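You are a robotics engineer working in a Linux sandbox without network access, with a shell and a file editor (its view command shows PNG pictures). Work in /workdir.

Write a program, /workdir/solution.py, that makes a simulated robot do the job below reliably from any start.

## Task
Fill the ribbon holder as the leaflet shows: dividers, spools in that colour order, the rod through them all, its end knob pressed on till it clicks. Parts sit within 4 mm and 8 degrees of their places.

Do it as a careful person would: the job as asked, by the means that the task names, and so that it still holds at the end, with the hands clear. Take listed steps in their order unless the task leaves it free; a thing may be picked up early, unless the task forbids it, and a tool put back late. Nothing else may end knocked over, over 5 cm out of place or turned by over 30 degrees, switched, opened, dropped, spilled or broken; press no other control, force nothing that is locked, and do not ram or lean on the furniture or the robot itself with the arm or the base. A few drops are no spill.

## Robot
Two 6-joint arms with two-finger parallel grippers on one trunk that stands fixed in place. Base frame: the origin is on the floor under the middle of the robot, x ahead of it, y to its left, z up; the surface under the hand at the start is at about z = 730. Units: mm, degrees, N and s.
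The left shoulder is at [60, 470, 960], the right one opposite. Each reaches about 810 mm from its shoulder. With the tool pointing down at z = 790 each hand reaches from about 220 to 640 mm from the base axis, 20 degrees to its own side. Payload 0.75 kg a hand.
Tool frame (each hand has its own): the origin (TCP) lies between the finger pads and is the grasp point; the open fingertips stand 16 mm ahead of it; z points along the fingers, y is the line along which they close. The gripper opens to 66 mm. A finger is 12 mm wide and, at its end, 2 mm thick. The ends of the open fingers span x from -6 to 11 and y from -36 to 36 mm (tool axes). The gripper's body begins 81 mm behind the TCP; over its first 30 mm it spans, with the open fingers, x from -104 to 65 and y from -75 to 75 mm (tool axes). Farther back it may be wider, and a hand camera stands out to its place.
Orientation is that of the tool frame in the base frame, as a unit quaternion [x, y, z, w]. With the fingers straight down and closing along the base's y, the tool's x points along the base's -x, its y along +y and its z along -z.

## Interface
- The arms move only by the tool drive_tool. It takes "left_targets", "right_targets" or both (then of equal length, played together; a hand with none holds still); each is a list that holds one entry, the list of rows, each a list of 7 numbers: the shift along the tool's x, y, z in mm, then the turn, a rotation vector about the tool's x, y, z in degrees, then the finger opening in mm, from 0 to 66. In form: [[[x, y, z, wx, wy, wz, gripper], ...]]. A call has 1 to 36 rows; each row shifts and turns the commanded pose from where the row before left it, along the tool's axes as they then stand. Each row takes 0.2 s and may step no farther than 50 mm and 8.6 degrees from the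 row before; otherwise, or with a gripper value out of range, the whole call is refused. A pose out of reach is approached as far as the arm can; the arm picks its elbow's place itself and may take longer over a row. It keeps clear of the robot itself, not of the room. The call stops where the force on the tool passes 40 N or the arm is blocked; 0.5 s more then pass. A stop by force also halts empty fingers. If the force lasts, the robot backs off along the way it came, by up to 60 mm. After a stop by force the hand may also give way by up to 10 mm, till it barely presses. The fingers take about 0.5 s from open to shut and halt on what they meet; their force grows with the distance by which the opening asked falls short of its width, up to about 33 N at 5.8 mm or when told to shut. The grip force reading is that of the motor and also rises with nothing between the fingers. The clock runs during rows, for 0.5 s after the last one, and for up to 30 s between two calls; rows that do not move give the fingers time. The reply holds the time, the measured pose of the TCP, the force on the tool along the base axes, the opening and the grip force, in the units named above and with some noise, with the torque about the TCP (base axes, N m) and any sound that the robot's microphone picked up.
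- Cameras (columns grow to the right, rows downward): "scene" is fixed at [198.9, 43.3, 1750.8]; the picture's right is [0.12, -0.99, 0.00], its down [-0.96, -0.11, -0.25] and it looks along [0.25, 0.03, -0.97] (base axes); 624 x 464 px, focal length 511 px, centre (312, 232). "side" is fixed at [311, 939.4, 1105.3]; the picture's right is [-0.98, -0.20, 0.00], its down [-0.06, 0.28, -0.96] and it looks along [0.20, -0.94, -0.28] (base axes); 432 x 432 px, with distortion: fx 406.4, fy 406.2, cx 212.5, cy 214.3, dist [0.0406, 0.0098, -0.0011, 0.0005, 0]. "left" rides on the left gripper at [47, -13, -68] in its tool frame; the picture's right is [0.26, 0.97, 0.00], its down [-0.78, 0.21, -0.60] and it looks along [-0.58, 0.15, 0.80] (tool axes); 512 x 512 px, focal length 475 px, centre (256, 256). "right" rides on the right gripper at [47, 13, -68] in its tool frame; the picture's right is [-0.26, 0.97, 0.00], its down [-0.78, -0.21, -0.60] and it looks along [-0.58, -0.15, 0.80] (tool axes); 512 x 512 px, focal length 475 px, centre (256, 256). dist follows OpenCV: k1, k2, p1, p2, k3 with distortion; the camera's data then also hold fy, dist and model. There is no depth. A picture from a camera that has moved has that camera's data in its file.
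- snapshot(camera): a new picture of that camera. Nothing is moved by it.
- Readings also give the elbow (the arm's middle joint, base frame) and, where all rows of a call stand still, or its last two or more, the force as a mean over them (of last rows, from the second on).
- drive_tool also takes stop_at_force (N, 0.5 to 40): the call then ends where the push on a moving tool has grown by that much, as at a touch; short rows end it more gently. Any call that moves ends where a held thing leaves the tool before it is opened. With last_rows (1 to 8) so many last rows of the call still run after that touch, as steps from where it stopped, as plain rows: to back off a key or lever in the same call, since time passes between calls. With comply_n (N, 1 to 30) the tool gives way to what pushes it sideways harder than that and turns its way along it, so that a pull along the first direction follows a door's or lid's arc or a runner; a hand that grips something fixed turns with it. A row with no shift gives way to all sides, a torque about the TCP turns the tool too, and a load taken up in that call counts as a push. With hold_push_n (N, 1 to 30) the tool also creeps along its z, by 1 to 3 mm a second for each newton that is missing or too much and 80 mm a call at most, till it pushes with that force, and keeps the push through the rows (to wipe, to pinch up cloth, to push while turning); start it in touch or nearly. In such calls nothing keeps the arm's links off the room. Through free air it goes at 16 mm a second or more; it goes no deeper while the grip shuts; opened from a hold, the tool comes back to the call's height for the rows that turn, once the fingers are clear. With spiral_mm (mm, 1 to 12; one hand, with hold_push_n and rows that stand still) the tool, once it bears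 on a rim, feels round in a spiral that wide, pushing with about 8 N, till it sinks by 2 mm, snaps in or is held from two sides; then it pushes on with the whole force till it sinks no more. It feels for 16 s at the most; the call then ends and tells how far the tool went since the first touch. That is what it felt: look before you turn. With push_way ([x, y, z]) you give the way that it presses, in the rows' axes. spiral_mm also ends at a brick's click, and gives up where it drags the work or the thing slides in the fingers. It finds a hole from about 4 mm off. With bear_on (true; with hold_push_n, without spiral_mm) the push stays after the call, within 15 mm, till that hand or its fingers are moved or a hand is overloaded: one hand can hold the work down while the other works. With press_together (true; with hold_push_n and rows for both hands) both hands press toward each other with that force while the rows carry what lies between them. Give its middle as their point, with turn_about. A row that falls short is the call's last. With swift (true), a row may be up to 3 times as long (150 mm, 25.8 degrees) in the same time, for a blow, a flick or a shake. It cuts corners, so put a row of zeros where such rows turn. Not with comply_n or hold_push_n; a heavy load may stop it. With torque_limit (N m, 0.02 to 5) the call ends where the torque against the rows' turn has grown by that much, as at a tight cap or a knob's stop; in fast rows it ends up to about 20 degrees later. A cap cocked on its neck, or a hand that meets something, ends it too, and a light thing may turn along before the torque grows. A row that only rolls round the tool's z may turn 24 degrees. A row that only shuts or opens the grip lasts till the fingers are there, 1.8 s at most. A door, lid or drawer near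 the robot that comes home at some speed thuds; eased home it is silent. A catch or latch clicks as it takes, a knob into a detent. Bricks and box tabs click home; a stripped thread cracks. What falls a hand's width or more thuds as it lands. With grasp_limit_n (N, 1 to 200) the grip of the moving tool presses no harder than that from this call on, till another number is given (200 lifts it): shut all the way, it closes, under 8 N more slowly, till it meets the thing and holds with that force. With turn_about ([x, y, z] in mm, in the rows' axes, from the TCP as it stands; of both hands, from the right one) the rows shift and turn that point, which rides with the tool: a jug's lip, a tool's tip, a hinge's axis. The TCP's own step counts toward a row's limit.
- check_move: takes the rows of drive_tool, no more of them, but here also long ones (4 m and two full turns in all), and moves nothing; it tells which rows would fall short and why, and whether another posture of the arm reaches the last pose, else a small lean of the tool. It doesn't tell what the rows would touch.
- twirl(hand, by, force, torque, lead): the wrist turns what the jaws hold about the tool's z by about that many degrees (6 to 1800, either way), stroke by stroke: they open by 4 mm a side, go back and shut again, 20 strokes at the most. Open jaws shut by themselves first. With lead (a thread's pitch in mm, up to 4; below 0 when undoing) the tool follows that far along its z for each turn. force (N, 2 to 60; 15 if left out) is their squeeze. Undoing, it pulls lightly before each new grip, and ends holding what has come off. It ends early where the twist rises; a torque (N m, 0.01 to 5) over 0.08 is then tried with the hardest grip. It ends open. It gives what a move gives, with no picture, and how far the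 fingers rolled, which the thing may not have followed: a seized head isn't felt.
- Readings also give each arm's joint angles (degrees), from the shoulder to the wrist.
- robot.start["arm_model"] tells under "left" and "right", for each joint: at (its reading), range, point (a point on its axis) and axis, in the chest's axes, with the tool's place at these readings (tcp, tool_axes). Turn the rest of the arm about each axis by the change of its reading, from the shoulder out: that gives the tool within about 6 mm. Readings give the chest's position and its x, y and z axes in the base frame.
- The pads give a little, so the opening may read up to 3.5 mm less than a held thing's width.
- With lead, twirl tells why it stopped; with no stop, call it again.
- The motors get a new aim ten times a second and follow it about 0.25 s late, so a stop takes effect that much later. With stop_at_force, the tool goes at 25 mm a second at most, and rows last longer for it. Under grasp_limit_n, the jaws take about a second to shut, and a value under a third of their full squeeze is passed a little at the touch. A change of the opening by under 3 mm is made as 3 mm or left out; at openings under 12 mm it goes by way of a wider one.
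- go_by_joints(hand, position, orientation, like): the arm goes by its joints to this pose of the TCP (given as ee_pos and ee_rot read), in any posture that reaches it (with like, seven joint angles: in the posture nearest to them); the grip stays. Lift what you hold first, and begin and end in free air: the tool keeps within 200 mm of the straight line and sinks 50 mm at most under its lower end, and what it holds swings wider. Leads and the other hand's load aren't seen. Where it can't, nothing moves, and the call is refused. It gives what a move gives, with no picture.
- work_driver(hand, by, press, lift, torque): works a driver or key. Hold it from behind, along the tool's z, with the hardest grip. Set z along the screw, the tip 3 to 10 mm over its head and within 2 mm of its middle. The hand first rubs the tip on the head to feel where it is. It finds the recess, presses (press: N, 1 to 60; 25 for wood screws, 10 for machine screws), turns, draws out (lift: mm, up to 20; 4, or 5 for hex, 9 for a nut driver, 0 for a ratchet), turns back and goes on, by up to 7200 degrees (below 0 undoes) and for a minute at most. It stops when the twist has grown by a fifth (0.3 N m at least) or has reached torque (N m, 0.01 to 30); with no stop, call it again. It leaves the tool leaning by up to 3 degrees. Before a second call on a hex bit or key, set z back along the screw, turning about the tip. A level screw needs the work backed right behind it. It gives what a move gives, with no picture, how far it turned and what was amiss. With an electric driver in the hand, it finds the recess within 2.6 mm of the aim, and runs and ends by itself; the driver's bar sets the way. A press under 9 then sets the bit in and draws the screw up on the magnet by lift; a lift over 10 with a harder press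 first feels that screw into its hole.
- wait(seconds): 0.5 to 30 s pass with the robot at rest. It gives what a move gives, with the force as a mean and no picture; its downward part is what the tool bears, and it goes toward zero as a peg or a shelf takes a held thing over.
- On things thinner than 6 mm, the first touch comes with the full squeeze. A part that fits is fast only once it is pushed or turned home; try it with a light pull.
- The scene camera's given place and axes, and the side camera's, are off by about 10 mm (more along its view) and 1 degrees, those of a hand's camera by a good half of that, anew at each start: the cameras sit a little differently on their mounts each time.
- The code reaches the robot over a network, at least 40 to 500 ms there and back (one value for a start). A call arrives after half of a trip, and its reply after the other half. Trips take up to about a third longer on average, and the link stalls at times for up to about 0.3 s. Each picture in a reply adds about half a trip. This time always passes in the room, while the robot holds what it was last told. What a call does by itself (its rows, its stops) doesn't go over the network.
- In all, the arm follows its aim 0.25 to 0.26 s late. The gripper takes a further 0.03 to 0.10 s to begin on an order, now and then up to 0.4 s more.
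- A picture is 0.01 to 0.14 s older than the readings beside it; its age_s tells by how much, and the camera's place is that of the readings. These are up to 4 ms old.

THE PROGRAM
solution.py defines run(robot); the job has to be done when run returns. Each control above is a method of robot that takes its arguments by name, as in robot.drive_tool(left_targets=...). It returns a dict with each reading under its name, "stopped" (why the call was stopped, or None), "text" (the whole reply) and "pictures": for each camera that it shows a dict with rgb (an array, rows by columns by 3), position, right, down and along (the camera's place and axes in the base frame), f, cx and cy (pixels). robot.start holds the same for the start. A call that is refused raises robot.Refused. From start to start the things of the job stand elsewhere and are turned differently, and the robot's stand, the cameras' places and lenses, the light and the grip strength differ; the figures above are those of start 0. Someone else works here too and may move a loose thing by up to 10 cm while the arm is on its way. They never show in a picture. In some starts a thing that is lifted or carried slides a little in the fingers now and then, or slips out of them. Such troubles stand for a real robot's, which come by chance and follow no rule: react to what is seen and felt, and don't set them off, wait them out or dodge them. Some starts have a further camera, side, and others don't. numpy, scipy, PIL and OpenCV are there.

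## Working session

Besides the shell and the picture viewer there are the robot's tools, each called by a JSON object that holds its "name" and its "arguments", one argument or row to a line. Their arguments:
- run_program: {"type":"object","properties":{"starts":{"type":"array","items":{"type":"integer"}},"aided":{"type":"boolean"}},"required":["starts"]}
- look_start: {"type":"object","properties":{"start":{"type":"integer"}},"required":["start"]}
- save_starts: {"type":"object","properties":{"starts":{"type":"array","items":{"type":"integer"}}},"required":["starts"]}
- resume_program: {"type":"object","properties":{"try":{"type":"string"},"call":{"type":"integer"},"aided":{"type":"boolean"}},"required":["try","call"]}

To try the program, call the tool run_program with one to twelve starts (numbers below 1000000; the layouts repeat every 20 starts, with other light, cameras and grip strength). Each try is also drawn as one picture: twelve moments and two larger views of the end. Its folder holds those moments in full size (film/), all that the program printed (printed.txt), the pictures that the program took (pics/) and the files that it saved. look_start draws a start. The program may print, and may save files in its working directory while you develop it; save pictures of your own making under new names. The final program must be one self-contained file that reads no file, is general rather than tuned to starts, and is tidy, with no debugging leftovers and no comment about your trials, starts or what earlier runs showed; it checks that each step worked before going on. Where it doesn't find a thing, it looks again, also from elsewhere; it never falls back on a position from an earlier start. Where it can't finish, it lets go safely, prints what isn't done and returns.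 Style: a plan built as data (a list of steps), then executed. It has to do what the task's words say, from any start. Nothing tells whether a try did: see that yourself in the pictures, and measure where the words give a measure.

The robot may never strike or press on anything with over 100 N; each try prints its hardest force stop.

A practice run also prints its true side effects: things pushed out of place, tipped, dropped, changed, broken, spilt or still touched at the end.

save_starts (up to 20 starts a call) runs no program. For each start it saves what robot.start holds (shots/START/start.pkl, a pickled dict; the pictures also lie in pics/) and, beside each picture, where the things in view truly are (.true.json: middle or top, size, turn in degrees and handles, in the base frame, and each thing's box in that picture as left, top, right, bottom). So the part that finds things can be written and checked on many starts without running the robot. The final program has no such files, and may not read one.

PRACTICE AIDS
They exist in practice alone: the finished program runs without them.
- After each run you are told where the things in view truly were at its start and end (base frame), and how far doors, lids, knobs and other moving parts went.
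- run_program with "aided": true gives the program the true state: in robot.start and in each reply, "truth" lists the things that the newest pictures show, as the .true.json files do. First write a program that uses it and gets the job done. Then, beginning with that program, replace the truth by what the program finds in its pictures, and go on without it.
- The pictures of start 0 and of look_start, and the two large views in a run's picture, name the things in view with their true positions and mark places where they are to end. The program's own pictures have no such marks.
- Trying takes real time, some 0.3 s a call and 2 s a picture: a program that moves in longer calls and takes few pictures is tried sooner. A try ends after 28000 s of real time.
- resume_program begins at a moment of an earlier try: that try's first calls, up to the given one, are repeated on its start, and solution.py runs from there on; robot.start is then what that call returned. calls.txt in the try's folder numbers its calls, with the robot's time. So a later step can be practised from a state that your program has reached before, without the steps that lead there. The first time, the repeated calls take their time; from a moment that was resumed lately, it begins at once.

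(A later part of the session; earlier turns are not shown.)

```bash
cd /workdir; ls; wc -l src/*.py dev/*.py; cat src/1_shapes.py
```

```text
__pycache__
dev
pics
runs
shots
solution.py
src
src_021
start0
tmp
   276 src/1_shapes.py
   261 src/2_vision.py
   278 src/3_arm.py
   325 src/4_bench.py
   232 src/5_handling.py
   357 src/6_job.py
    26 dev/base0.py
    53 dev/base1.py
    26 dev/body.py
    64 dev/bundle.py
    64 dev/bundle2.py
    66 dev/bundle3.py
    61 dev/common.py
    39 dev/dbg.py
    14 dev/e1.py
    48 dev/e10.py
    34 dev/e11.py
    30 dev/e12.py
    15 dev/e13.py
    22 dev/e14.py
    12 dev/e15.py
    20 dev/e2.py
    35 dev/e3.py
    30 dev/e4.py
    73 dev/e5.py
    18 dev/e6.py
    26 dev/e7.py
    23 dev/e8.py
    31 dev/e9.py
    50 dev/fing.py
     6 dev/full.py
    74 dev/geo.py
    26 dev/held.py
    18 dev/held2.py
    96 dev/hooks.py
    10 dev/j1.py
     8 dev/j2.py
    34 dev/j3.py
    23 dev/j4.py
    13 dev/j5.py
    10 dev/jl.py
     8 dev/knob.py
    12 dev/mont.py
    18 dev/plan.py
    21 dev/plan2.py
    30 dev/plan3.py
    13 dev/plan4.py
    12 dev/press_log.py
    17 dev/reach.py
    15 dev/stiff.py
     8 dev/v.py
   138 dev/v0.py
    16 dev/zoom.py
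  3235 total
"""Fill the ribbon holder: dividers, spools, rod and end knob.

Everything is placed in the bench frame, whose origin is the middle of the mat on
the work board (x away from the robot, y to the left, z up). Units: mm, degrees, N.
Poses are 4x4 matrices. Parts are found by fitting their edges to pictures.
"""
import functools
import itertools
from collections import namedtuple

import cv2
import numpy as np
from numpy.linalg import inv, norm
from scipy.spatial.transform import Rotation


class Trouble(Exception):
    """A step did not work out."""


# ------------------------------------------------------------------ poses

def frame(rotation, position):
    pose = np.eye(4)
    pose[:3, :3] = Rotation.from_matrix(rotation).as_matrix()
    pose[:3, 3] = position
    return pose


def shift(x=0.0, y=0.0, z=0.0):
    pose = np.eye(4)
    pose[:3, 3] = x, y, z
    return pose


def turn(x=0.0, y=0.0, z=0.0):
    pose = np.eye(4)
    pose[:3, :3] = cv2.Rodrigues(np.radians([x, y, z], dtype=float))[0]
    return pose


def carry(pose, points):
    return np.asarray(points, float) @ pose[:3, :3].T + pose[:3, 3]


def twist(to, start):
    """Shift and rotation vector, in outer axes, that lead from one pose to another."""
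    spin = Rotation.from_matrix(to[:3, :3] @ start[:3, :3].T).as_rotvec(degrees=True)
    return np.r_[to[:3, 3] - start[:3, 3], spin]


def nudge(pose, step, pivot=None):
    """The pose after a twist about a pivot (by default its own origin)."""
    pivot = pose[:3, 3] if pivot is None else pivot
    return shift(*(pivot + step[:3])) @ turn(*step[3:]) @ shift(*-pivot) @ pose


def unit(vectors):
    return vectors / (norm(vectors, axis=-1, keepdims=True) + 1e-12)


# ------------------------------------------------------------------ shapes

class Shape:
    """Edges to look for in pictures, and convex solids that hide them."""

    SPACING = 1.0

    def __init__(self):
        self.strokes, self.solids, self.drums, self.corners = [], [], [], []

    def line(self, a, b, drawn=True):
        a, b = np.array(a, float), np.array(b, float)
        count = max(1, round(norm(b - a) / self.SPACING) - 1)
        share = (np.arange(count)[:, None] + 1) / (count + 1)
        self.strokes.append((a + share * (b - a), np.tile(unit(b - a), (count, 1)), np.zeros((count, 3)), drawn))

    def loop(self, corners):
        for a, b in zip(corners, np.roll(corners, 1, axis=0)):
            self.line(a, b)

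    def ring(self, centre, radius, axis=1, flush=True):
        """A circle. One that lies flush in a face is of no use when that face is seen at a graze."""
        angle = np.arange(0, 2 * np.pi, self.SPACING / radius)[:, None]
        u, v = np.eye(3)[(axis + 1) % 3], np.eye(3)[(axis + 2) % 3]
        self.strokes.append((centre + radius * (np.cos(angle) * u + np.sin(angle) * v),
                             np.cos(angle) * v - np.sin(angle) * u, np.tile(flush * np.eye(3)[axis], (len(angle), 1)), True))

    def prism(self, outline, axis, low, high, edged=True):
        near, far = (np.insert(np.array(outline, float), axis, end, 1) for end in (low, high))
        way = np.eye(3)[axis]
        normals = np.vstack([unit(np.cross(np.roll(near, -1, 0) - near, way)), way, way])
        anchors = np.vstack([near, near[:1], far[:1]])
        normals *= np.sign(((anchors - (near + far).mean(0) / 2) * normals).sum(1))[:, None]
        self.solids.append((normals, (normals * anchors).sum(1)))
        self.corners += [near, far]
        for i in range(len(near) if edged else 0):
            for a, b in ((near[i], near[i - 1]), (far[i], far[i - 1]), (near[i], far[i])):
                self.line(a, b, drawn=False)

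    def box(self, x, y, z):
        self.prism([(x[0], y[0]), (x[1], y[0]), (x[1], y[1]), (x[0], y[1])], 2, *z)

    def drum(self, radius, low, high, axis=1, rims=()):
        angle = np.arange(20) * np.pi / 10
        self.prism(radius * np.c_[np.cos(angle), np.sin(angle)], axis, low, high, edged=False)
        way = np.eye(3)[axis]
        self.drums.append((way, radius, np.arange(low + 1, high - 0.5, self.SPACING)))
        for place, rim in rims:
            self.ring(way * place, rim, axis, flush=rim < 0.9 * radius)

    def finish(self):
        """Drop the edges that lie inside the shape or between flush faces."""
        points, ways, faces = (np.vstack([stroke[k] for stroke in self.strokes]) for k in range(3))
        drawn = np.concatenate([np.full(len(stroke[0]), stroke[3]) for stroke in self.strokes])
        u = unit(np.cross(ways, [0.31, 0.57, 0.76]))[:, None]
        angle = np.arange(36)[:, None] * np.pi / 18
        probes = points[:, None] + 0.1 * (np.cos(angle) * u + np.sin(angle) * np.cross(ways[:, None], u))
        inside = np.zeros(probes.shape[:2], bool)
        for normals, offsets in self.solids:
            inside |= (probes @ normals.T <= offsets + 1e-6).all(-1)
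        filled = inside.sum(1)
        keep = drawn | ((abs(filled - 18) > 1) & (filled < 35))
        self.points, self.ways, self.faces = points[keep], ways[keep], faces[keep]
        self.corners = np.vstack(self.corners or [self.points])
        self.middle = (self.corners.min(0) + self.corners.max(0)) / 2
        self.radius = norm(self.corners - self.middle, axis=1).max()
        return self

    def edges(self, eye):
        """Points on the edges and their directions, with the outlines of round faces."""
        plain = abs((unit(eye - self.points) * self.faces).sum(1)) >= 0.22 * self.faces.sum(1)
        points, ways = [self.points[plain]], [self.ways[plain]]
        for way, radius, places in self.drums:
            out = eye - way * (eye @ way)
            ratio = min(radius / norm(out), 0.99)
            for side in (-1, 1):
                offset = ratio * unit(out) + side * np.sqrt(1 - ratio ** 2) * np.cross(way, unit(out))
                points.append(places[:, None] * way + radius * offset)
                ways.append(np.tile(way, (len(places), 1)))
        return np.vstack(points), np.vstack(ways)

    def meets(self, points, margins):
        """Whether any of these points comes within its margin of the shape."""
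        near = norm(points - self.middle, axis=1) < self.radius + margins
        return near.any() and any(((points[near] @ normals.T - offsets).max(1) < margins[near]).any()
                                  for normals, offsets in self.solids)

    def hides(self, eye, points):
        rays = points - eye
        hidden = np.zeros(len(points), bool)
        near = np.flatnonzero(norm(np.cross(unit(rays), self.middle - eye), axis=1) < self.radius)
        for normals, offsets in self.solids if len(near) else ():
            slope = rays[near] @ normals.T + 1e-12
            reach = (offsets - 0.08 - normals @ eye) / slope
            hidden[near] |= np.where(slope < 0, reach, 0).max(1) < np.where(slope > 0, reach, 1).min(1)
        return hidden


BOARD_X, BOARD_Y = (-215.2, 133.5), (-360, 360)
MAT_X, MAT_Y, MAT_TOP = 65.4, 105, 0.8
HOLDER_END, HOLDER_WALL, HOLDER_FLOOR, HOLDER_SIDE, HOLDER_TOP = 76, 7.9, 8, 25.8, 53
HOLE_HEIGHT = 35.1
GROOVES = (42, 14, -14, -42)
BAYS = (56, 28, 0, -28, -56)
RACK_X, RACK_SLOTS = 40, (-190, -230, -270, -310)
RAILS_X, RAILS_Y = -110, (-330, -70)
STAND_X, STAND_Y, STAND_HEIGHT = -130, 200, 18.5
DIVIDER_HEIGHT = 41
SPOOL_RADIUS, SPOOL_HALF = 26.8, 9
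ROD_SHAFT, ROD_TIP = 142, 164
KNOB_RADIUS, KNOB_HEIGHT = 10.8, 18  # the rod's head is as large
KNOB_LIP = 4.2  # how far from home the knob's catch begins
FINGER_END = 16


def board_shape():
    """The work board with its mat, divider rack, spool rails and rod stand."""
    shape = Shape()
    (x0, x1), (y0, y1) = BOARD_X, BOARD_Y
    shape.loop([(x0, y0, 0), (x1, y0, 0), (x1, y1, 0), (x0, y1, 0)])
    shape.loop([(x * MAT_X, y * MAT_Y, MAT_TOP) for x, y in ((-1, -1), (1, -1), (1, 1), (-1, 1))])
    ends = [RACK_SLOTS[0] + 15] + [y + gap for y in RACK_SLOTS for gap in (2.8, -2.8)] + [RACK_SLOTS[-1] - 15]
    for side in (-1, 1):
        for high, low in zip(ends[::2], ends[1::2]):
            shape.box((RACK_X + side * 14, RACK_X + side * 26), (low, high), (0, 13.8))
        shape.box((RAILS_X + side * 19.2, RAILS_X + side * 28.8), RAILS_Y, (0, 6.3))
        for y in (STAND_Y - 50, STAND_Y + 50):
            shape.box((STAND_X + side * 5.2, STAND_X + side * 15), (y - 4, y + 4), (0, 20))
    return shape.finish()


def holder_shape():
    """Origin under its middle; the rod runs along y and enters at the +y end."""
    shape = Shape()
    inner = HOLDER_END - HOLDER_WALL
    ends = [inner] + [y + gap for y in GROOVES for gap in (2.6, -2.6)] + [-inner]
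    for side, hole in ((1, 5.4), (-1, 3.6)):
        faces = sorted([side * inner, side * HOLDER_END])
        shape.prism([(-36, 0), (36, 0), (36, 47.9), (0, HOLDER_TOP), (-36, 47.9)], 1, *faces)
        for y in faces:
            shape.ring((0, y, HOLE_HEIGHT), hole)
        shape.box((side * 31.9, side * 36), (-inner, inner), (0, HOLDER_SIDE))
        for high, low in zip(ends[::2], ends[1::2]):
            shape.box((side * 28, side * 31.9), (low, high), (HOLDER_FLOOR, HOLDER_SIDE))
    shape.box((-31.9, 31.9), (-inner, inner), (0, HOLDER_FLOOR))
    return shape.finish()


def divider_shape():
    """Origin in the middle of its lower edge; its faces look along y."""
    shape = Shape()
    top = DIVIDER_HEIGHT - 0.3
    shape.prism([(-30.9, 0), (30.9, 0), (30.9, 29.7), (20, top), (-20, top), (-30.9, 29.7)], 1, -1.95, 1.95)
    for y in (-1.95, 1.95):
        shape.ring((0, y, 26.8), 6.2)
    return shape.finish()


def spool_shape():
    """Origin in its middle; its axis is y."""
    shape = Shape()
    shape.drum(25.8, -7.9, 7.9)
    for side in (-1, 1):
        face = side * SPOOL_HALF
        rims = [(face, rim) for rim in (SPOOL_RADIUS, 22.9, 15, 7.9)] + [(side * 7.9, SPOOL_RADIUS)]
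        shape.drum(SPOOL_RADIUS, *sorted([side * 7.9, face]), rims=rims)
    return shape.finish()


def rod_shape():
    """Origin under its head; the tip points along -y."""
    shape = Shape()
    shape.drum(11, 1.5, 16, rims=[(0.4, 10.6), (16.5, 10.7)])
    shape.drum(4.5, -ROD_SHAFT + 1, 1.5)
    shape.drum(2.9, -ROD_TIP + 2, -ROD_SHAFT - 1, rims=[(-ROD_TIP + 1, 2.2)])
    return shape.finish()


def knob_shape():
    """Origin at the mouth of its hole; the dome looks along z."""
    shape = Shape()
    shape.drum(KNOB_RADIUS, 0, 16.7, axis=2, rims=[(-0.1, 3.4), (0.2, 10.6), (16.7, 10.6)])
    return shape.finish()


def finger_corner(opening, side, back, near, outer):
    """A corner of a finger's cross-section, so far back from its end (tool frame)."""
    x = 5.05 + 0.19 * back if near else -5.05 - 0.358 * back
    y = opening / 2 + 0.1 * back + outer * (1.85 + 0.347 * back)
    return np.array([x, side * y, FINGER_END - back])


def fingers_shape(opening):
    """The edges of both fingers that stand out against the background."""
    shape = Shape()
    for side in (-1, 1):
        shape.line(finger_corner(opening, side, 0, False, 0), finger_corner(opening, side, 0, True, 0))
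        for near in (False, True):
            shape.line(*(finger_corner(opening, side, back, near, near) for back in (0, 50)))
    return shape.finish()


@functools.cache
def hand_points(opening):
    """Points that outline the fingers, their slide and what stands out on both sides of it (tool frame)."""
    fingers = itertools.product((-1, 1), range(0, 67, 6), (0, 1), (0, 1))
    slide = itertools.product(range(-33, 34, 11), range(-75, 76, 15), (-78, -110))
    camera = itertools.product((40, 52, 65), range(-28, 29, 14), (-64, -84))
    housing = itertools.product(range(-104, -40, 12), range(-24, 25, 12), (-88, -125))
    return np.array([*(finger_corner(opening, *corner) for corner in fingers), *slide, *camera, *housing], float)


BOARD, HOLDER, DIVIDER = board_shape(), holder_shape(), divider_shape()
SPOOL, ROD, KNOB = spool_shape(), rod_shape(), knob_shape()
```

```bash
cd /workdir; cat src/2_vision.py
```

```text
# ------------------------------------------------------------------ pictures

class Picture:
    """A camera's picture, ready for edge searches."""

    BINS = 8

    def __init__(self, shot):
        self.rgb = np.ascontiguousarray(shot["rgb"])
        self.given = frame(np.array([shot["right"], shot["down"], shot["along"]], float).T, shot["position"])
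        self.focal = np.array([shot["f"], shot.get("fy", shot["f"])], float)
        self.centre = np.array([shot["cx"], shot["cy"]], float) - 0.5
        if shot.get("dist") is not None:
            lens = np.array([[self.focal[0], 0, self.centre[0]], [0, self.focal[1], self.centre[1]], [0, 0, 1]])
            self.rgb = cv2.undistort(self.rgb, lens, np.array(shot["dist"], float))
        self.size = np.array(self.rgb.shape[1::-1])
        gain = 185 / max(np.percentile(self.rgb.max(2), 85), 60)
        self.light = cv2.GaussianBlur((self.rgb * np.float32(gain)) ** 2, (0, 0), 0.8)
        self.covered = np.zeros(self.rgb.shape[:2], np.uint8)
        self.camera = self.given
        self.distances = None

    def project(self, points):
        local = carry(inv(self.camera), points)
        return local[..., :2] / np.maximum(local[..., 2:], 4) * self.focal + self.centre

    def on_level(self, pixels, height):
        """Where the rays through these pixels meet a level plane."""
        flat = (np.asarray(pixels, float) - self.centre) / self.focal
        rays = np.concatenate([flat, np.ones_like(flat[..., :1])], -1) @ self.camera[:3, :3].T
        return self.camera[:3, 3] + rays * (height - self.camera[2, 3]) / np.minimum(rays[..., 2:], -1e-6)

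    def cover(self, points):
        """Keep the outline of these points out of later searches."""
        hull = cv2.convexHull(self.project(points).round().astype(np.int32))
        cv2.polylines(cv2.fillConvexPoly(self.covered, hull, 1), [hull], True, 1, 9)

    def cover_fingers(self, mount, opening):
        self.camera = mount
        for side in (-1, 1):
            self.cover([finger_corner(opening, side, *k) for k in itertools.product((0, 62), (0, 1), (0, 1))])

    def shows(self, pixels):
        spot = np.clip(pixels, 0, self.size - 1).round().astype(int)
        inside = ((pixels > 3) & (pixels < self.size - 4)).all(-1)
        return inside & (self.covered[spot[..., 1], spot[..., 0]] == 0)

    def edge_distances(self):
        """For each direction, every pixel's distance from the nearest edge that runs that way."""
        if self.distances is None:
            smooth = cv2.GaussianBlur(np.sqrt(self.light), (0, 0), 0.8)
            dx, dy = cv2.Sobel(smooth, -1, 1, 0), cv2.Sobel(smooth, -1, 0, 1)
            best = (dx ** 2 + dy ** 2).argmax(2)[..., None]
            dx, dy = (np.take_along_axis(d, best, 2)[..., 0] for d in (dx, dy))
            edge = cv2.Canny(dx.astype(np.int16), dy.astype(np.int16), 20, 36, L2gradient=True) > 0
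            edge &= self.covered == 0
            way = np.arctan2(dy, dx) / np.pi * self.BINS
            self.distances = np.array([
                cv2.distanceTransform(
                    np.uint8(~(edge & (abs((way - k + self.BINS / 2) % self.BINS - self.BINS / 2) < 0.95))),
                    cv2.DIST_L2, 3)
                for k in range(self.BINS)])
        return self.distances

    def find_edges(self, pixels, normals, reach):
        """Offsets along the normals to the likeliest edges, and how clear these are."""
        steps = np.arange(-reach - 1.5, reach + 1.6, 0.5)
        profile = 0
        for along in (-2, -1, 0, 1, 2):
            spots = pixels[:, None] + steps[:, None] * normals[:, None] + along * normals[:, None, ::-1] * [1, -1]
            profile = profile + cv2.remap(self.light, np.float32(spots), None, cv2.INTER_LINEAR,
                                          borderMode=cv2.BORDER_REPLICATE) / 5
        slope = norm(profile[:, 4:] - profile[:, :-4], axis=2)
        contrast = norm(np.sqrt(profile[:, 5:-1]) - np.sqrt(profile[:, 1:-5]), axis=2)
        before, peak, after, steps = slope[:, :-2], slope[:, 1:-1], slope[:, 2:], steps[3:-3]
        merit = ((peak >= before) & (peak > after)) * np.minimum(contrast, 35) * np.exp(-(steps / reach) ** 2)
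        pick = np.arange(len(pixels)), merit.argmax(1)
        bend = np.minimum(before[pick] - 2 * peak[pick] + after[pick], -1e-6)
        offsets = steps[pick[1]] + 0.25 * np.clip((before[pick] - after[pick]) / bend, -1, 1)
        return offsets, np.clip((contrast[pick] - 5) / 14, 0, 1) * (merit[pick] > 0)


class Thing:
    """A shape at a pose, with the doubt about that pose.

    The doubt is given along and about the axes of the hinge, by default the bench's at the thing's origin.
    A thing that rides on another moves with it.
    """

    def __init__(self, name, shape, pose, doubt=(0, 0, 0, 0, 0, 0), hinge=None, rides_on=None):
        self.name, self.shape, self.pose = name, shape, pose
        self.doubt, self.hinge, self.rides_on = np.array(doubt, float), hinge, rides_on
        self.seen = 0
        self.support = 0.0

    def copy(self, pose=None, doubt=None):
        return Thing(self.name, self.shape, self.pose if pose is None else pose,
                     self.doubt if doubt is None else doubt, self.hinge, self.rides_on)

    def spread(self):
        """The twists that unit errors give, and the point that they turn about."""
        hinge = shift(*self.pose[:3, 3]) if self.hinge is None else self.hinge
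        return (np.kron(np.eye(2), hinge[:3, :3]) * self.doubt)[:, self.doubt > 0], hinge[:3, 3]


class Fit:
    """Moves the camera and the things, each within its doubt, till their edges match a picture.

    The camera's doubt is a matrix that takes independent unit errors to a twist about the pivot.
    The things passed in are not changed: the fitted copies are in `things`. Screens only hide.
    """

    NOISE = 0.8
    STRIDE = 6

    def __init__(self, picture, camera, things, spread=None, pivot=None, screens=()):
        self.picture, self.screens = picture, screens
        self.things = [thing.copy() for thing in things]
        self.starts = [camera] + [thing.pose for thing in things]
        own = np.zeros((6, 0)) if spread is None else spread, camera[:3, 3] if pivot is None else pivot
        self.spreads, self.pivots = zip(own, *(thing.spread() for thing in things))
        self.moves = np.array([[False] + [mover is None or mover.name in (thing.name, thing.rides_on) for thing in things]
                               for mover in [None, *things]])
        ends = np.cumsum([0] + [spread.shape[1] for spread in self.spreads])
        self.blocks = [slice(a, b) for a, b in zip(ends, ends[1:])]
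        self.errors = np.zeros(ends[-1])
        self.covariance = np.eye(ends[-1])
        self.random = np.random.default_rng(0)
        self.place()
        self.sample()
        if len(self.points) >= 8:
            self.solve()

    def solve(self):
        loose = [k for k in range(1, len(self.blocks)) if self.sway(k, self.moves[k, self.owners]) > 4]
        firm = ~self.moves[loose].any(0)[self.owners]
        self.search(0, firm if firm.sum() > 120 else np.ones_like(firm))
        for k in loose:
            self.search(k, self.moves[k, self.owners])
        for reach in (6, 4, 3, 2):
            self.refine(reach)

    def place(self):
        steps = [nudge(np.eye(4), spread @ self.errors[block], pivot)
                 for spread, block, pivot in zip(self.spreads, self.blocks, self.pivots)]
        self.camera = self.picture.camera = steps[0] @ self.starts[0]
        for k, thing in enumerate(self.things, 1):
            thing.pose = self.starts[k]
            for mover in np.flatnonzero(self.moves[:, k])[:0:-1]:
                thing.pose = steps[mover] @ thing.pose

    def sample(self):
        """Choose evenly spaced edge points that the camera can see."""
        picture, eye = self.picture, self.camera[:3, 3]
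        found = []
        for k, thing in enumerate(self.things, 1):
            points, ways = thing.shape.edges(carry(inv(thing.pose), eye))
            points = carry(thing.pose, points)
            pixels = picture.project(points)
            along = picture.project(points + Shape.SPACING * ways @ thing.pose[:3, :3].T) - pixels
            keep = np.arange(len(points)) * 0.618034 % 1 < norm(along, axis=1) / self.STRIDE
            keep &= picture.shows(pixels) & ((points - eye) @ self.camera[:3, 2] > 15)
            found.append((points[keep], unit(along[keep])[:, ::-1] * [-1, 1], np.full(keep.sum(), k)))
        points, normals, owners = (np.concatenate(column) for column in zip(*found))
        clear = np.ones(len(points), bool)
        for thing in (*self.things, *self.screens):
            back = inv(thing.pose)
            clear[clear] = ~thing.shape.hides(carry(back, eye), carry(back, points[clear]))
        self.points, self.normals, self.owners = points[clear], normals[clear], owners[clear]

    def slopes(self, k, chosen):
        """How far the chosen edges move across themselves for each unit error of block k."""
        points = self.points[chosen]
        local = carry(inv(self.camera), points)
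        across = self.normals[chosen] * self.picture.focal / local[:, 2:]
        pull = np.c_[across, -(across * local[:, :2]).sum(1) / local[:, 2]] @ self.camera[:3, :3].T
        rows = np.c_[pull, np.radians(np.cross(points - self.pivots[k], pull))] @ self.spreads[k]
        return rows if k else -rows

    def sway(self, k, chosen):
        return np.sqrt((self.slopes(k, chosen) ** 2).sum(1).mean()) if chosen.sum() >= 8 else 0.0

    def search(self, k, chosen):
        """Coarse-to-fine random search over block k, scored by nearness to the picture's edges."""
        sway = self.sway(k, chosen)
        if sway < 2:
            return
        chosen = self.random.permutation(np.flatnonzero(chosen))[:220]
        _, gains, modes = np.linalg.svd(self.slopes(k, chosen) / np.sqrt(len(chosen)), full_matrices=False)
        modes, gains = modes[gains > 0.3], gains[gains > 0.3]
        distances = self.picture.edge_distances()
        normals = self.normals[chosen]
        bins = np.round(np.arctan2(normals[:, 1], normals[:, 0]) / np.pi * Picture.BINS).astype(int) % Picture.BINS
        arms = self.points[chosen] - self.pivots[k]
        now = self.errors[self.blocks[k]]

        def score(trials, blur):
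            steps = trials @ modes @ self.spreads[k].T * (1 if k else -1)
            spins = Rotation.from_rotvec(steps[:, 3:], degrees=True).as_matrix()
            pixels = self.picture.project(arms @ spins.transpose(0, 2, 1) + (steps[:, :3] + self.pivots[k])[:, None])
            spot = np.clip(pixels, 0, self.picture.size - 1).round().astype(int)
            match = 1 / (1 + (distances[bins, spot[..., 1], spot[..., 0]] / blur) ** 2)
            match = np.where(self.picture.shows(pixels), match, 0.3).mean(1)
            return match - 0.003 * ((now + trials @ modes) ** 2).sum(1)

        blur = max(2.0, sway / 4)
        trials = 1.3 * self.random.standard_normal((int(min(120 * sway, 3000)), len(gains)))
        trials[0] = 0
        while True:
            trials = trials[np.argsort(-score(trials, blur))]
            if blur < 1.6:
                break
            seeds = []
            while len(trials) and len(seeds) < (16 if blur > 3 else 6):
                seeds.append(trials[0])
                trials = trials[norm((trials - trials[0]) * gains, axis=1) > blur]
            scatter = self.random.standard_normal((60, len(seeds), len(gains))) * np.minimum(0.6 * blur / gains, 0.7)
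            scatter[0] = 0
            trials = (np.array(seeds) + scatter).reshape(-1, len(gains))
            blur *= 0.65
        self.errors[self.blocks[k]] = now + trials[0] @ modes
        self.place()
        self.sample()

    def refine(self, reach):
        """One round of robust least squares on the edges found within reach."""
        if len(self.points) < 8:
            return
        offsets, clarity = self.picture.find_edges(self.picture.project(self.points), self.normals, reach)
        rows = np.zeros((len(offsets), len(self.errors)))
        for k, block in enumerate(self.blocks):
            chosen = self.moves[k, self.owners]
            rows[chosen, block] = self.slopes(k, chosen)
        step = np.zeros(len(self.errors))
        for width in (0.6, 0.4, 0.25):
            weights = clarity / (1 + ((offsets - rows @ step) / (width * reach)) ** 2) / (self.NOISE * reach / 2) ** 2
            self.covariance = inv(rows.T @ (rows * weights[:, None]) + np.eye(len(step)))
            step = self.covariance @ (rows.T @ (weights * offsets) - self.errors)
        matched = np.minimum(2 * clarity, 1) * (abs(offsets - rows @ step) < 1)
        for k, thing in enumerate(self.things, 1):
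            thing.seen = int((self.owners == k).sum())
            thing.support = matched[self.owners == k].sum() / max(thing.seen, 1)
        self.errors += step
        self.place()
        if reach > 2:
            self.sample()

    @property
    def matches(self):
        return sum(thing.seen * thing.support for thing in self.things)

    @property
    def support(self):
        return self.matches / max(sum(thing.seen for thing in self.things), 1)

    def camera_error(self):
        """The camera's unit errors as fitted, and a square root of what doubt about them is left."""
        block = self.blocks[0]
        return self.errors[block], np.linalg.cholesky(self.covariance[block, block])
```

```bash
cd /workdir; cat src/3_arm.py
```

```text
# ------------------------------------------------------------------ arms

DOWN = turn(y=180)
TRAVEL_HEIGHT = 140
FAST = 36  # mm a row
EASY_ELBOW, USABLE_ELBOW = 50, 37
TRUNK_FRONT, TRUNK_TOP = 180, 945  # the robot's body with its margin, in the base frame


def solve(forward, pose, joints):
    """Joint angles near the given ones at which forward() gives the pose, and the miss that is left."""
    for _ in range(40):
        reached, slopes = forward(joints)[:2]
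        miss = twist(pose, reached)
        if abs(miss).max() < 0.002:
            break
        step = np.linalg.solve(slopes.T @ slopes + 1e-4 * np.eye(6), slopes.T @ miss)
        joints = joints + step * min(1, 20 / abs(step).max())
    return joints, abs(miss).max()


def lever(offset):
    """Takes a twist about a point to the same twist about a point at this offset from it."""
    matrix = np.eye(6)
    matrix[:3, 3:] = np.radians(np.cross(np.eye(3), offset)).T
    return matrix


class Chain:
    """An arm's kinematics as the robot reads them, in the base frame."""

    REAL = [0, 1, 3, 4, 5, 6]

    def __init__(self, start, side):
        model = start["arm_model"][side]
        chest = frame(np.array(start["chest axes"]).T, start["chest position"])
        self.home, self.limits, points, axes = (np.array(model[key])[self.REAL]
                                                for key in ("at", "range", "point", "axis"))
        self.points, self.axes = carry(chest, points), unit(axes @ chest[:3, :3].T)
        self.tool = chest @ frame(np.array(model["tool_axes"]).T, model["tcp"])

    def forward(self, joints):
        """The tool's pose, and its twist for a degree of each joint."""
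        pose, axes, points = np.eye(4), [], []
        for axis, point, angle in zip(self.axes, self.points, joints - self.home):
            axes.append(pose[:3, :3] @ axis)
            points.append(carry(pose, point))
            pose = pose @ shift(*point) @ turn(*axis * angle) @ shift(*-point)
        pose = pose @ self.tool
        return pose, np.c_[np.radians(np.cross(axes, pose[:3, 3] - points)), axes].T


class Arm:
    """Moves one hand in the bench frame.

    How far the tool truly lies from its readings is learnt on the way, by a Kalman filter
    that the hand camera feeds.
    """

    # Errors of the readings: joint zeros, joint sag, the bench's place, and a rest that is local.
    DOUBT = np.r_[0.6, 0.6, 0.8, 2.2, 2.2, 3.2, 0.01, 0.06, 0.1, 0.3, 0.4, 0.01,
                  18, 18, 5, 0.3, 0.3, 1.1, 1.2, 1.2, 1.2, 0.4, 0.4, 0.4]
    LOCAL = slice(18, 24)
    JITTER = np.r_[0.3, 0.3, 0.3, 0.15, 0.15, 0.15]
    STRAIGHT_ELBOW = 22
    STIFFNESS = np.r_[1.4, 2.0, 4.0, 1.15, 1.6, 1.4]  # N m a degree

    def __init__(self, robot, side):
        self.robot, self.side = robot, side
        self.chain = Chain(robot.start, side)
        self.joints = self.chain.home
        self.aim = self.take(robot.start)
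        self.opening = 66.0
        self.command = self.joints
        self.read_mount = self.mount = inv(self.aim) @ Picture(robot.start["pictures"][side]).given
        self.mount_spread = np.kron(np.eye(2), self.mount[:3, :3]) * [4, 4, 8, 0.55, 0.55, 0.55]
        self.base = np.eye(4)
        self.errors, self.covariance = np.zeros(len(self.DOUBT)), np.diag(self.DOUBT ** 2)
        self.looked_from = self.aim
        self.held, self.width, self.hold, self.grasped = None, 0, np.eye(4), np.eye(4)

    # What the arm knows about itself.

    def take(self, reply):
        """Take in a reply's readings."""
        self.reply = reply
        self.gap = reply[self.side + "_opening"]
        self.force = np.array(reply[self.side + "_ft_force"])
        pose = frame(Rotation.from_quat(reply[self.side + "_ee_rot"]).as_matrix(), reply[self.side + "_ee_pos"])
        self.joints = solve(self.chain.forward, pose, np.array(reply[self.side + "_joint angles"])[Chain.REAL])[0]
        return pose

    def forward(self, joints):
        """The tool's true pose at these readings, and its twists for the joints and for the errors."""
        load = self.chain.forward(joints)[1][2]
        pose, slopes = self.chain.forward(joints + self.errors[:6] + self.errors[6:12] * load)
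        base = nudge(self.base, self.errors[12:18], np.zeros(3))
        pose, slopes = base @ pose, np.kron(np.eye(2), base[:3, :3]) @ slopes
        return (nudge(pose, self.errors[self.LOCAL]), slopes,
                np.c_[slopes, slopes * load, lever(pose[:3, 3]), np.eye(6)])

    @property
    def tool(self):
        return self.forward(self.joints)[0]

    @property
    def shoulder(self):
        return carry(self.base, self.chain.points[1])

    def pinches(self, width):
        return width - min(4, width * 0.6) < self.gap < width + 2

    def joints_for(self, pose, seed=None):
        """Joint angles that reach a pose, or None."""
        joints, miss = solve(self.forward, pose, self.chain.home if seed is None else seed)
        if seed is None:
            joints = (joints + 180) % 360 - 180
        within = (joints > self.chain.limits[:, 0] + 3).all() and (joints < self.chain.limits[:, 1] - 3).all()
        return joints if miss < 0.01 and within and joints[2] > self.STRAIGHT_ELBOW else None

    def comfort(self, pose):
        """How far elbow and wrist are from straight, at a pose and on the way down to it; 0 if it can't be had."""
        low = self.joints_for(pose)
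        high = None if low is None else self.joints_for(shift(z=max(TRAVEL_HEIGHT - pose[2, 3], 0)) @ pose, low)
        if high is None or abs(low[5]) > 160:
            return 0
        x, _, z = carry(self.chain.forward(low)[0], hand_points(66)).T
        return 0 if ((x < TRUNK_FRONT) & (z < TRUNK_TOP)).any() else min(low[2], high[2], 2.5 * low[4], 2.5 * high[4])

    def picture(self):
        """A new picture from the hand camera; the doubt about the tool grows with the way since the last."""
        picture = Picture(self.robot.snapshot(camera=self.side)["pictures"][self.side])
        read = picture.given @ inv(self.read_mount)
        self.joints = solve(self.chain.forward, read, self.joints)[0]
        keep = np.ones(len(self.errors))
        keep[self.LOCAL] = np.exp(-norm(twist(read, self.looked_from) * [1, 1, 1, 4, 4, 4]) / 200)
        self.errors = self.errors * keep
        self.covariance = self.covariance * np.outer(keep, keep) + np.diag((1 - keep ** 2) * self.DOUBT ** 2)
        self.covariance[self.LOCAL, self.LOCAL] += np.diag(self.JITTER ** 2)
        self.looked_from = read
        return picture

    def calibrate(self, picture):
        """Find how the camera sits on the hand, from the fingers in its picture."""
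        fingers = Thing("fingers", fingers_shape(self.gap), np.eye(4), (0, 0.1, 0, 0, 0, 0))
        fit = Fit(picture, self.mount, [fingers], self.mount_spread)
        if fit.support > 0.6:
            self.mount, self.mount_spread = fit.camera, self.mount_spread @ fit.camera_error()[1]
        return fit.support > 0.6

    def fit(self, picture, things, widen=1.0):
        pose, _, slopes = self.forward(self.joints)
        spread = widen * np.linalg.cholesky(slopes @ self.covariance @ slopes.T)
        return Fit(picture, pose @ self.mount, things, spread, pose[:3, 3])

    def learn(self, fit):
        """Correct the model of the readings by a fit of the hand camera's picture."""
        slopes = self.forward(self.joints)[2]
        before = slopes @ self.covariance @ slopes.T
        gain = self.covariance @ slopes.T @ inv(before)
        left = fit.spreads[0] @ fit.camera_error()[1]
        self.covariance = self.covariance - gain @ (before - left @ left.T) @ gain.T
        for _ in range(3):
            self.errors = self.errors + gain @ twist(fit.camera @ inv(self.mount), self.tool)

    # Moves.

    def rows(self, commands):
        """The rows that take the robot's aim through these joint commands."""
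        rows = []
        for joints in commands:
            start, way = self.aim, twist(self.chain.forward(joints)[0], self.aim)
            count = int(max(norm(way[:3]) / 49, norm(way[3:]) / 8.4)) + 1
            for k in range(1, count + 1):
                row = twist(inv(self.aim) @ nudge(start, way * k / count), np.eye(4)).round(2)
                rows.append([*row.tolist(), float(self.opening)])
                self.aim = self.aim @ nudge(np.eye(4), row)
        self.command = commands[-1]
        return rows

    def drive(self, commands):
        """Send joint commands; returns why the robot stopped, if it did."""
        rows = self.rows(commands)
        for first in range(0, len(rows), 36):
            reply = self.robot.drive_tool(**{self.side + "_targets": [rows[first:first + 36]]})
            self.take(reply)
            if reply["stopped"]:
                self.settle()
                break
        if self.held and not self.pinches(self.width):
            lost, self.held = self.held, None
            lost.pose, lost.last_pose = None, self.tool @ self.hold
            raise Trouble(f"the {lost.name} slipped out of the fingers")
        return reply["stopped"]

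    def settle(self):
        """Command the arm to stay where it is. Rows are relative, so this also fixes where they start from."""
        self.command = self.joints + self.lead(self.joints, 0)
        self.aim = self.chain.forward(self.command)[0]
        try:
            self.take(self.robot.go_by_joints(
                hand=self.side, position=self.aim[:3, 3].tolist(), like=np.insert(self.command, 2, 0).tolist(),
                orientation=Rotation.from_matrix(self.aim[:3, :3]).as_quat().tolist()))
        except self.robot.Refused:
            pass

    def lead(self, joints, ways):
        """How far the command must lie beyond joints that sag and that slide these ways against friction."""
        load = -self.chain.forward(joints)[1][2]
        sag = np.r_[0, 0.194 * load[1] - 0.11 * load[2], 0.09 * load[2], 0.12 * load[3], 0, 0]
        return ways * np.r_[0.15, 0.07 + 0.085 * load[1], 0.34, 0.09, 0.12, 0.08] - sag

    def pressing(self, pose, force):
        """The joint command with which the tool, held at a pose, presses with this force."""
        joints = solve(self.forward, pose, self.joints)[0]
        torques = np.degrees(force @ self.forward(joints)[1][:3]) / 1000
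        return joints + self.lead(joints, 0) + torques / self.STIFFNESS

    def path(self, legs, ease=True):
        """Joint angles, row by row, along straight legs given as (pose, mm a row); None if out of reach."""
        poses = [self.tool] + [pose for pose, _ in legs]
        ways = [twist(end, start) for start, end in zip(poses, poses[1:])]
        lengths = [max(norm(way[:3]), 5 * norm(way[3:]), 0.01) for way in ways]
        path, done = [self.joints], 0
        for start, way, length, (_, pace) in zip(poses, ways, lengths, legs):
            share = 0
            while share < 1:
                step = min(pace, 3 + 1.5 * done, 0.5 + 0.45 * (sum(lengths) - done) if ease else pace)
                step = min(step, (1 - share) * length + 1e-6)
                share, done = share + step / length, done + step
                path.append(self.joints_for(nudge(start, way * share), path[-1]))
                if path[-1] is None:
                    return None

    def follow(self, path, free=True):
        """Drive along a joint path, leading each joint by as much as it will trail."""
        if path is None:
            raise Trouble(f"the {self.side} hand does not reach that far")
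        ways, commands = np.zeros(6), []
        for before, joints in zip(path, path[1:]):
            ways = np.clip(ways + (joints - before) / 0.08, -1, 1)
            commands.append(joints + self.lead(joints, ways))
        stopped = self.drive(commands)
        if free and stopped:
            raise Trouble(f"the {self.side} arm was stopped: {stopped}")

    def move(self, *legs, ease=True, free=True):
        self.follow(self.path(legs, ease), free)

    def travel(self, pose, ease=True):
        """Go to a pose over the top of everything on the bench: straight if that can be, else by the joints."""
        here = self.tool
        height = max(TRAVEL_HEIGHT, min(here[2, 3], pose[2, 3]))
        stations = [shift(z=height - end[2, 3]) @ end for end in (here, pose) if end[2, 3] < height - 12]
        path = self.path([(station, FAST) for station in (*stations, pose)], ease)
        if path is None or norm(twist(pose, here)[3:]) > 50:
            self.follow(self.swing(pose))
            path = self.path([(pose, FAST)], ease)
        self.follow(path)

    def swing(self, pose):
        """A joint path that rises and then swings to high above a pose, or None."""
        for height in range(TRAVEL_HEIGHT + 30, TRAVEL_HEIGHT - 21, -10):
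            start, end = (shift(z=max(height - end[2, 3], 0)) @ end for end in (self.tool, pose))
            rise, joints = self.path([(start, FAST)], False), self.joints_for(end)
            if rise is not None and joints is not None:
                angles = np.linspace(0, np.pi, int(abs(joints - rise[-1]).max() / 4) + 3)[1:, None]
                return np.vstack([rise, rise[-1] + (1 - np.cos(angles)) / 2 * (joints - rise[-1])])
        return None

    def grip(self, opening):
        """Stop pressing on anything, then move the fingers."""
        self.drive([self.joints + self.lead(self.joints, 0)])
        self.opening = min(opening, 66)
        self.drive([self.command])
```

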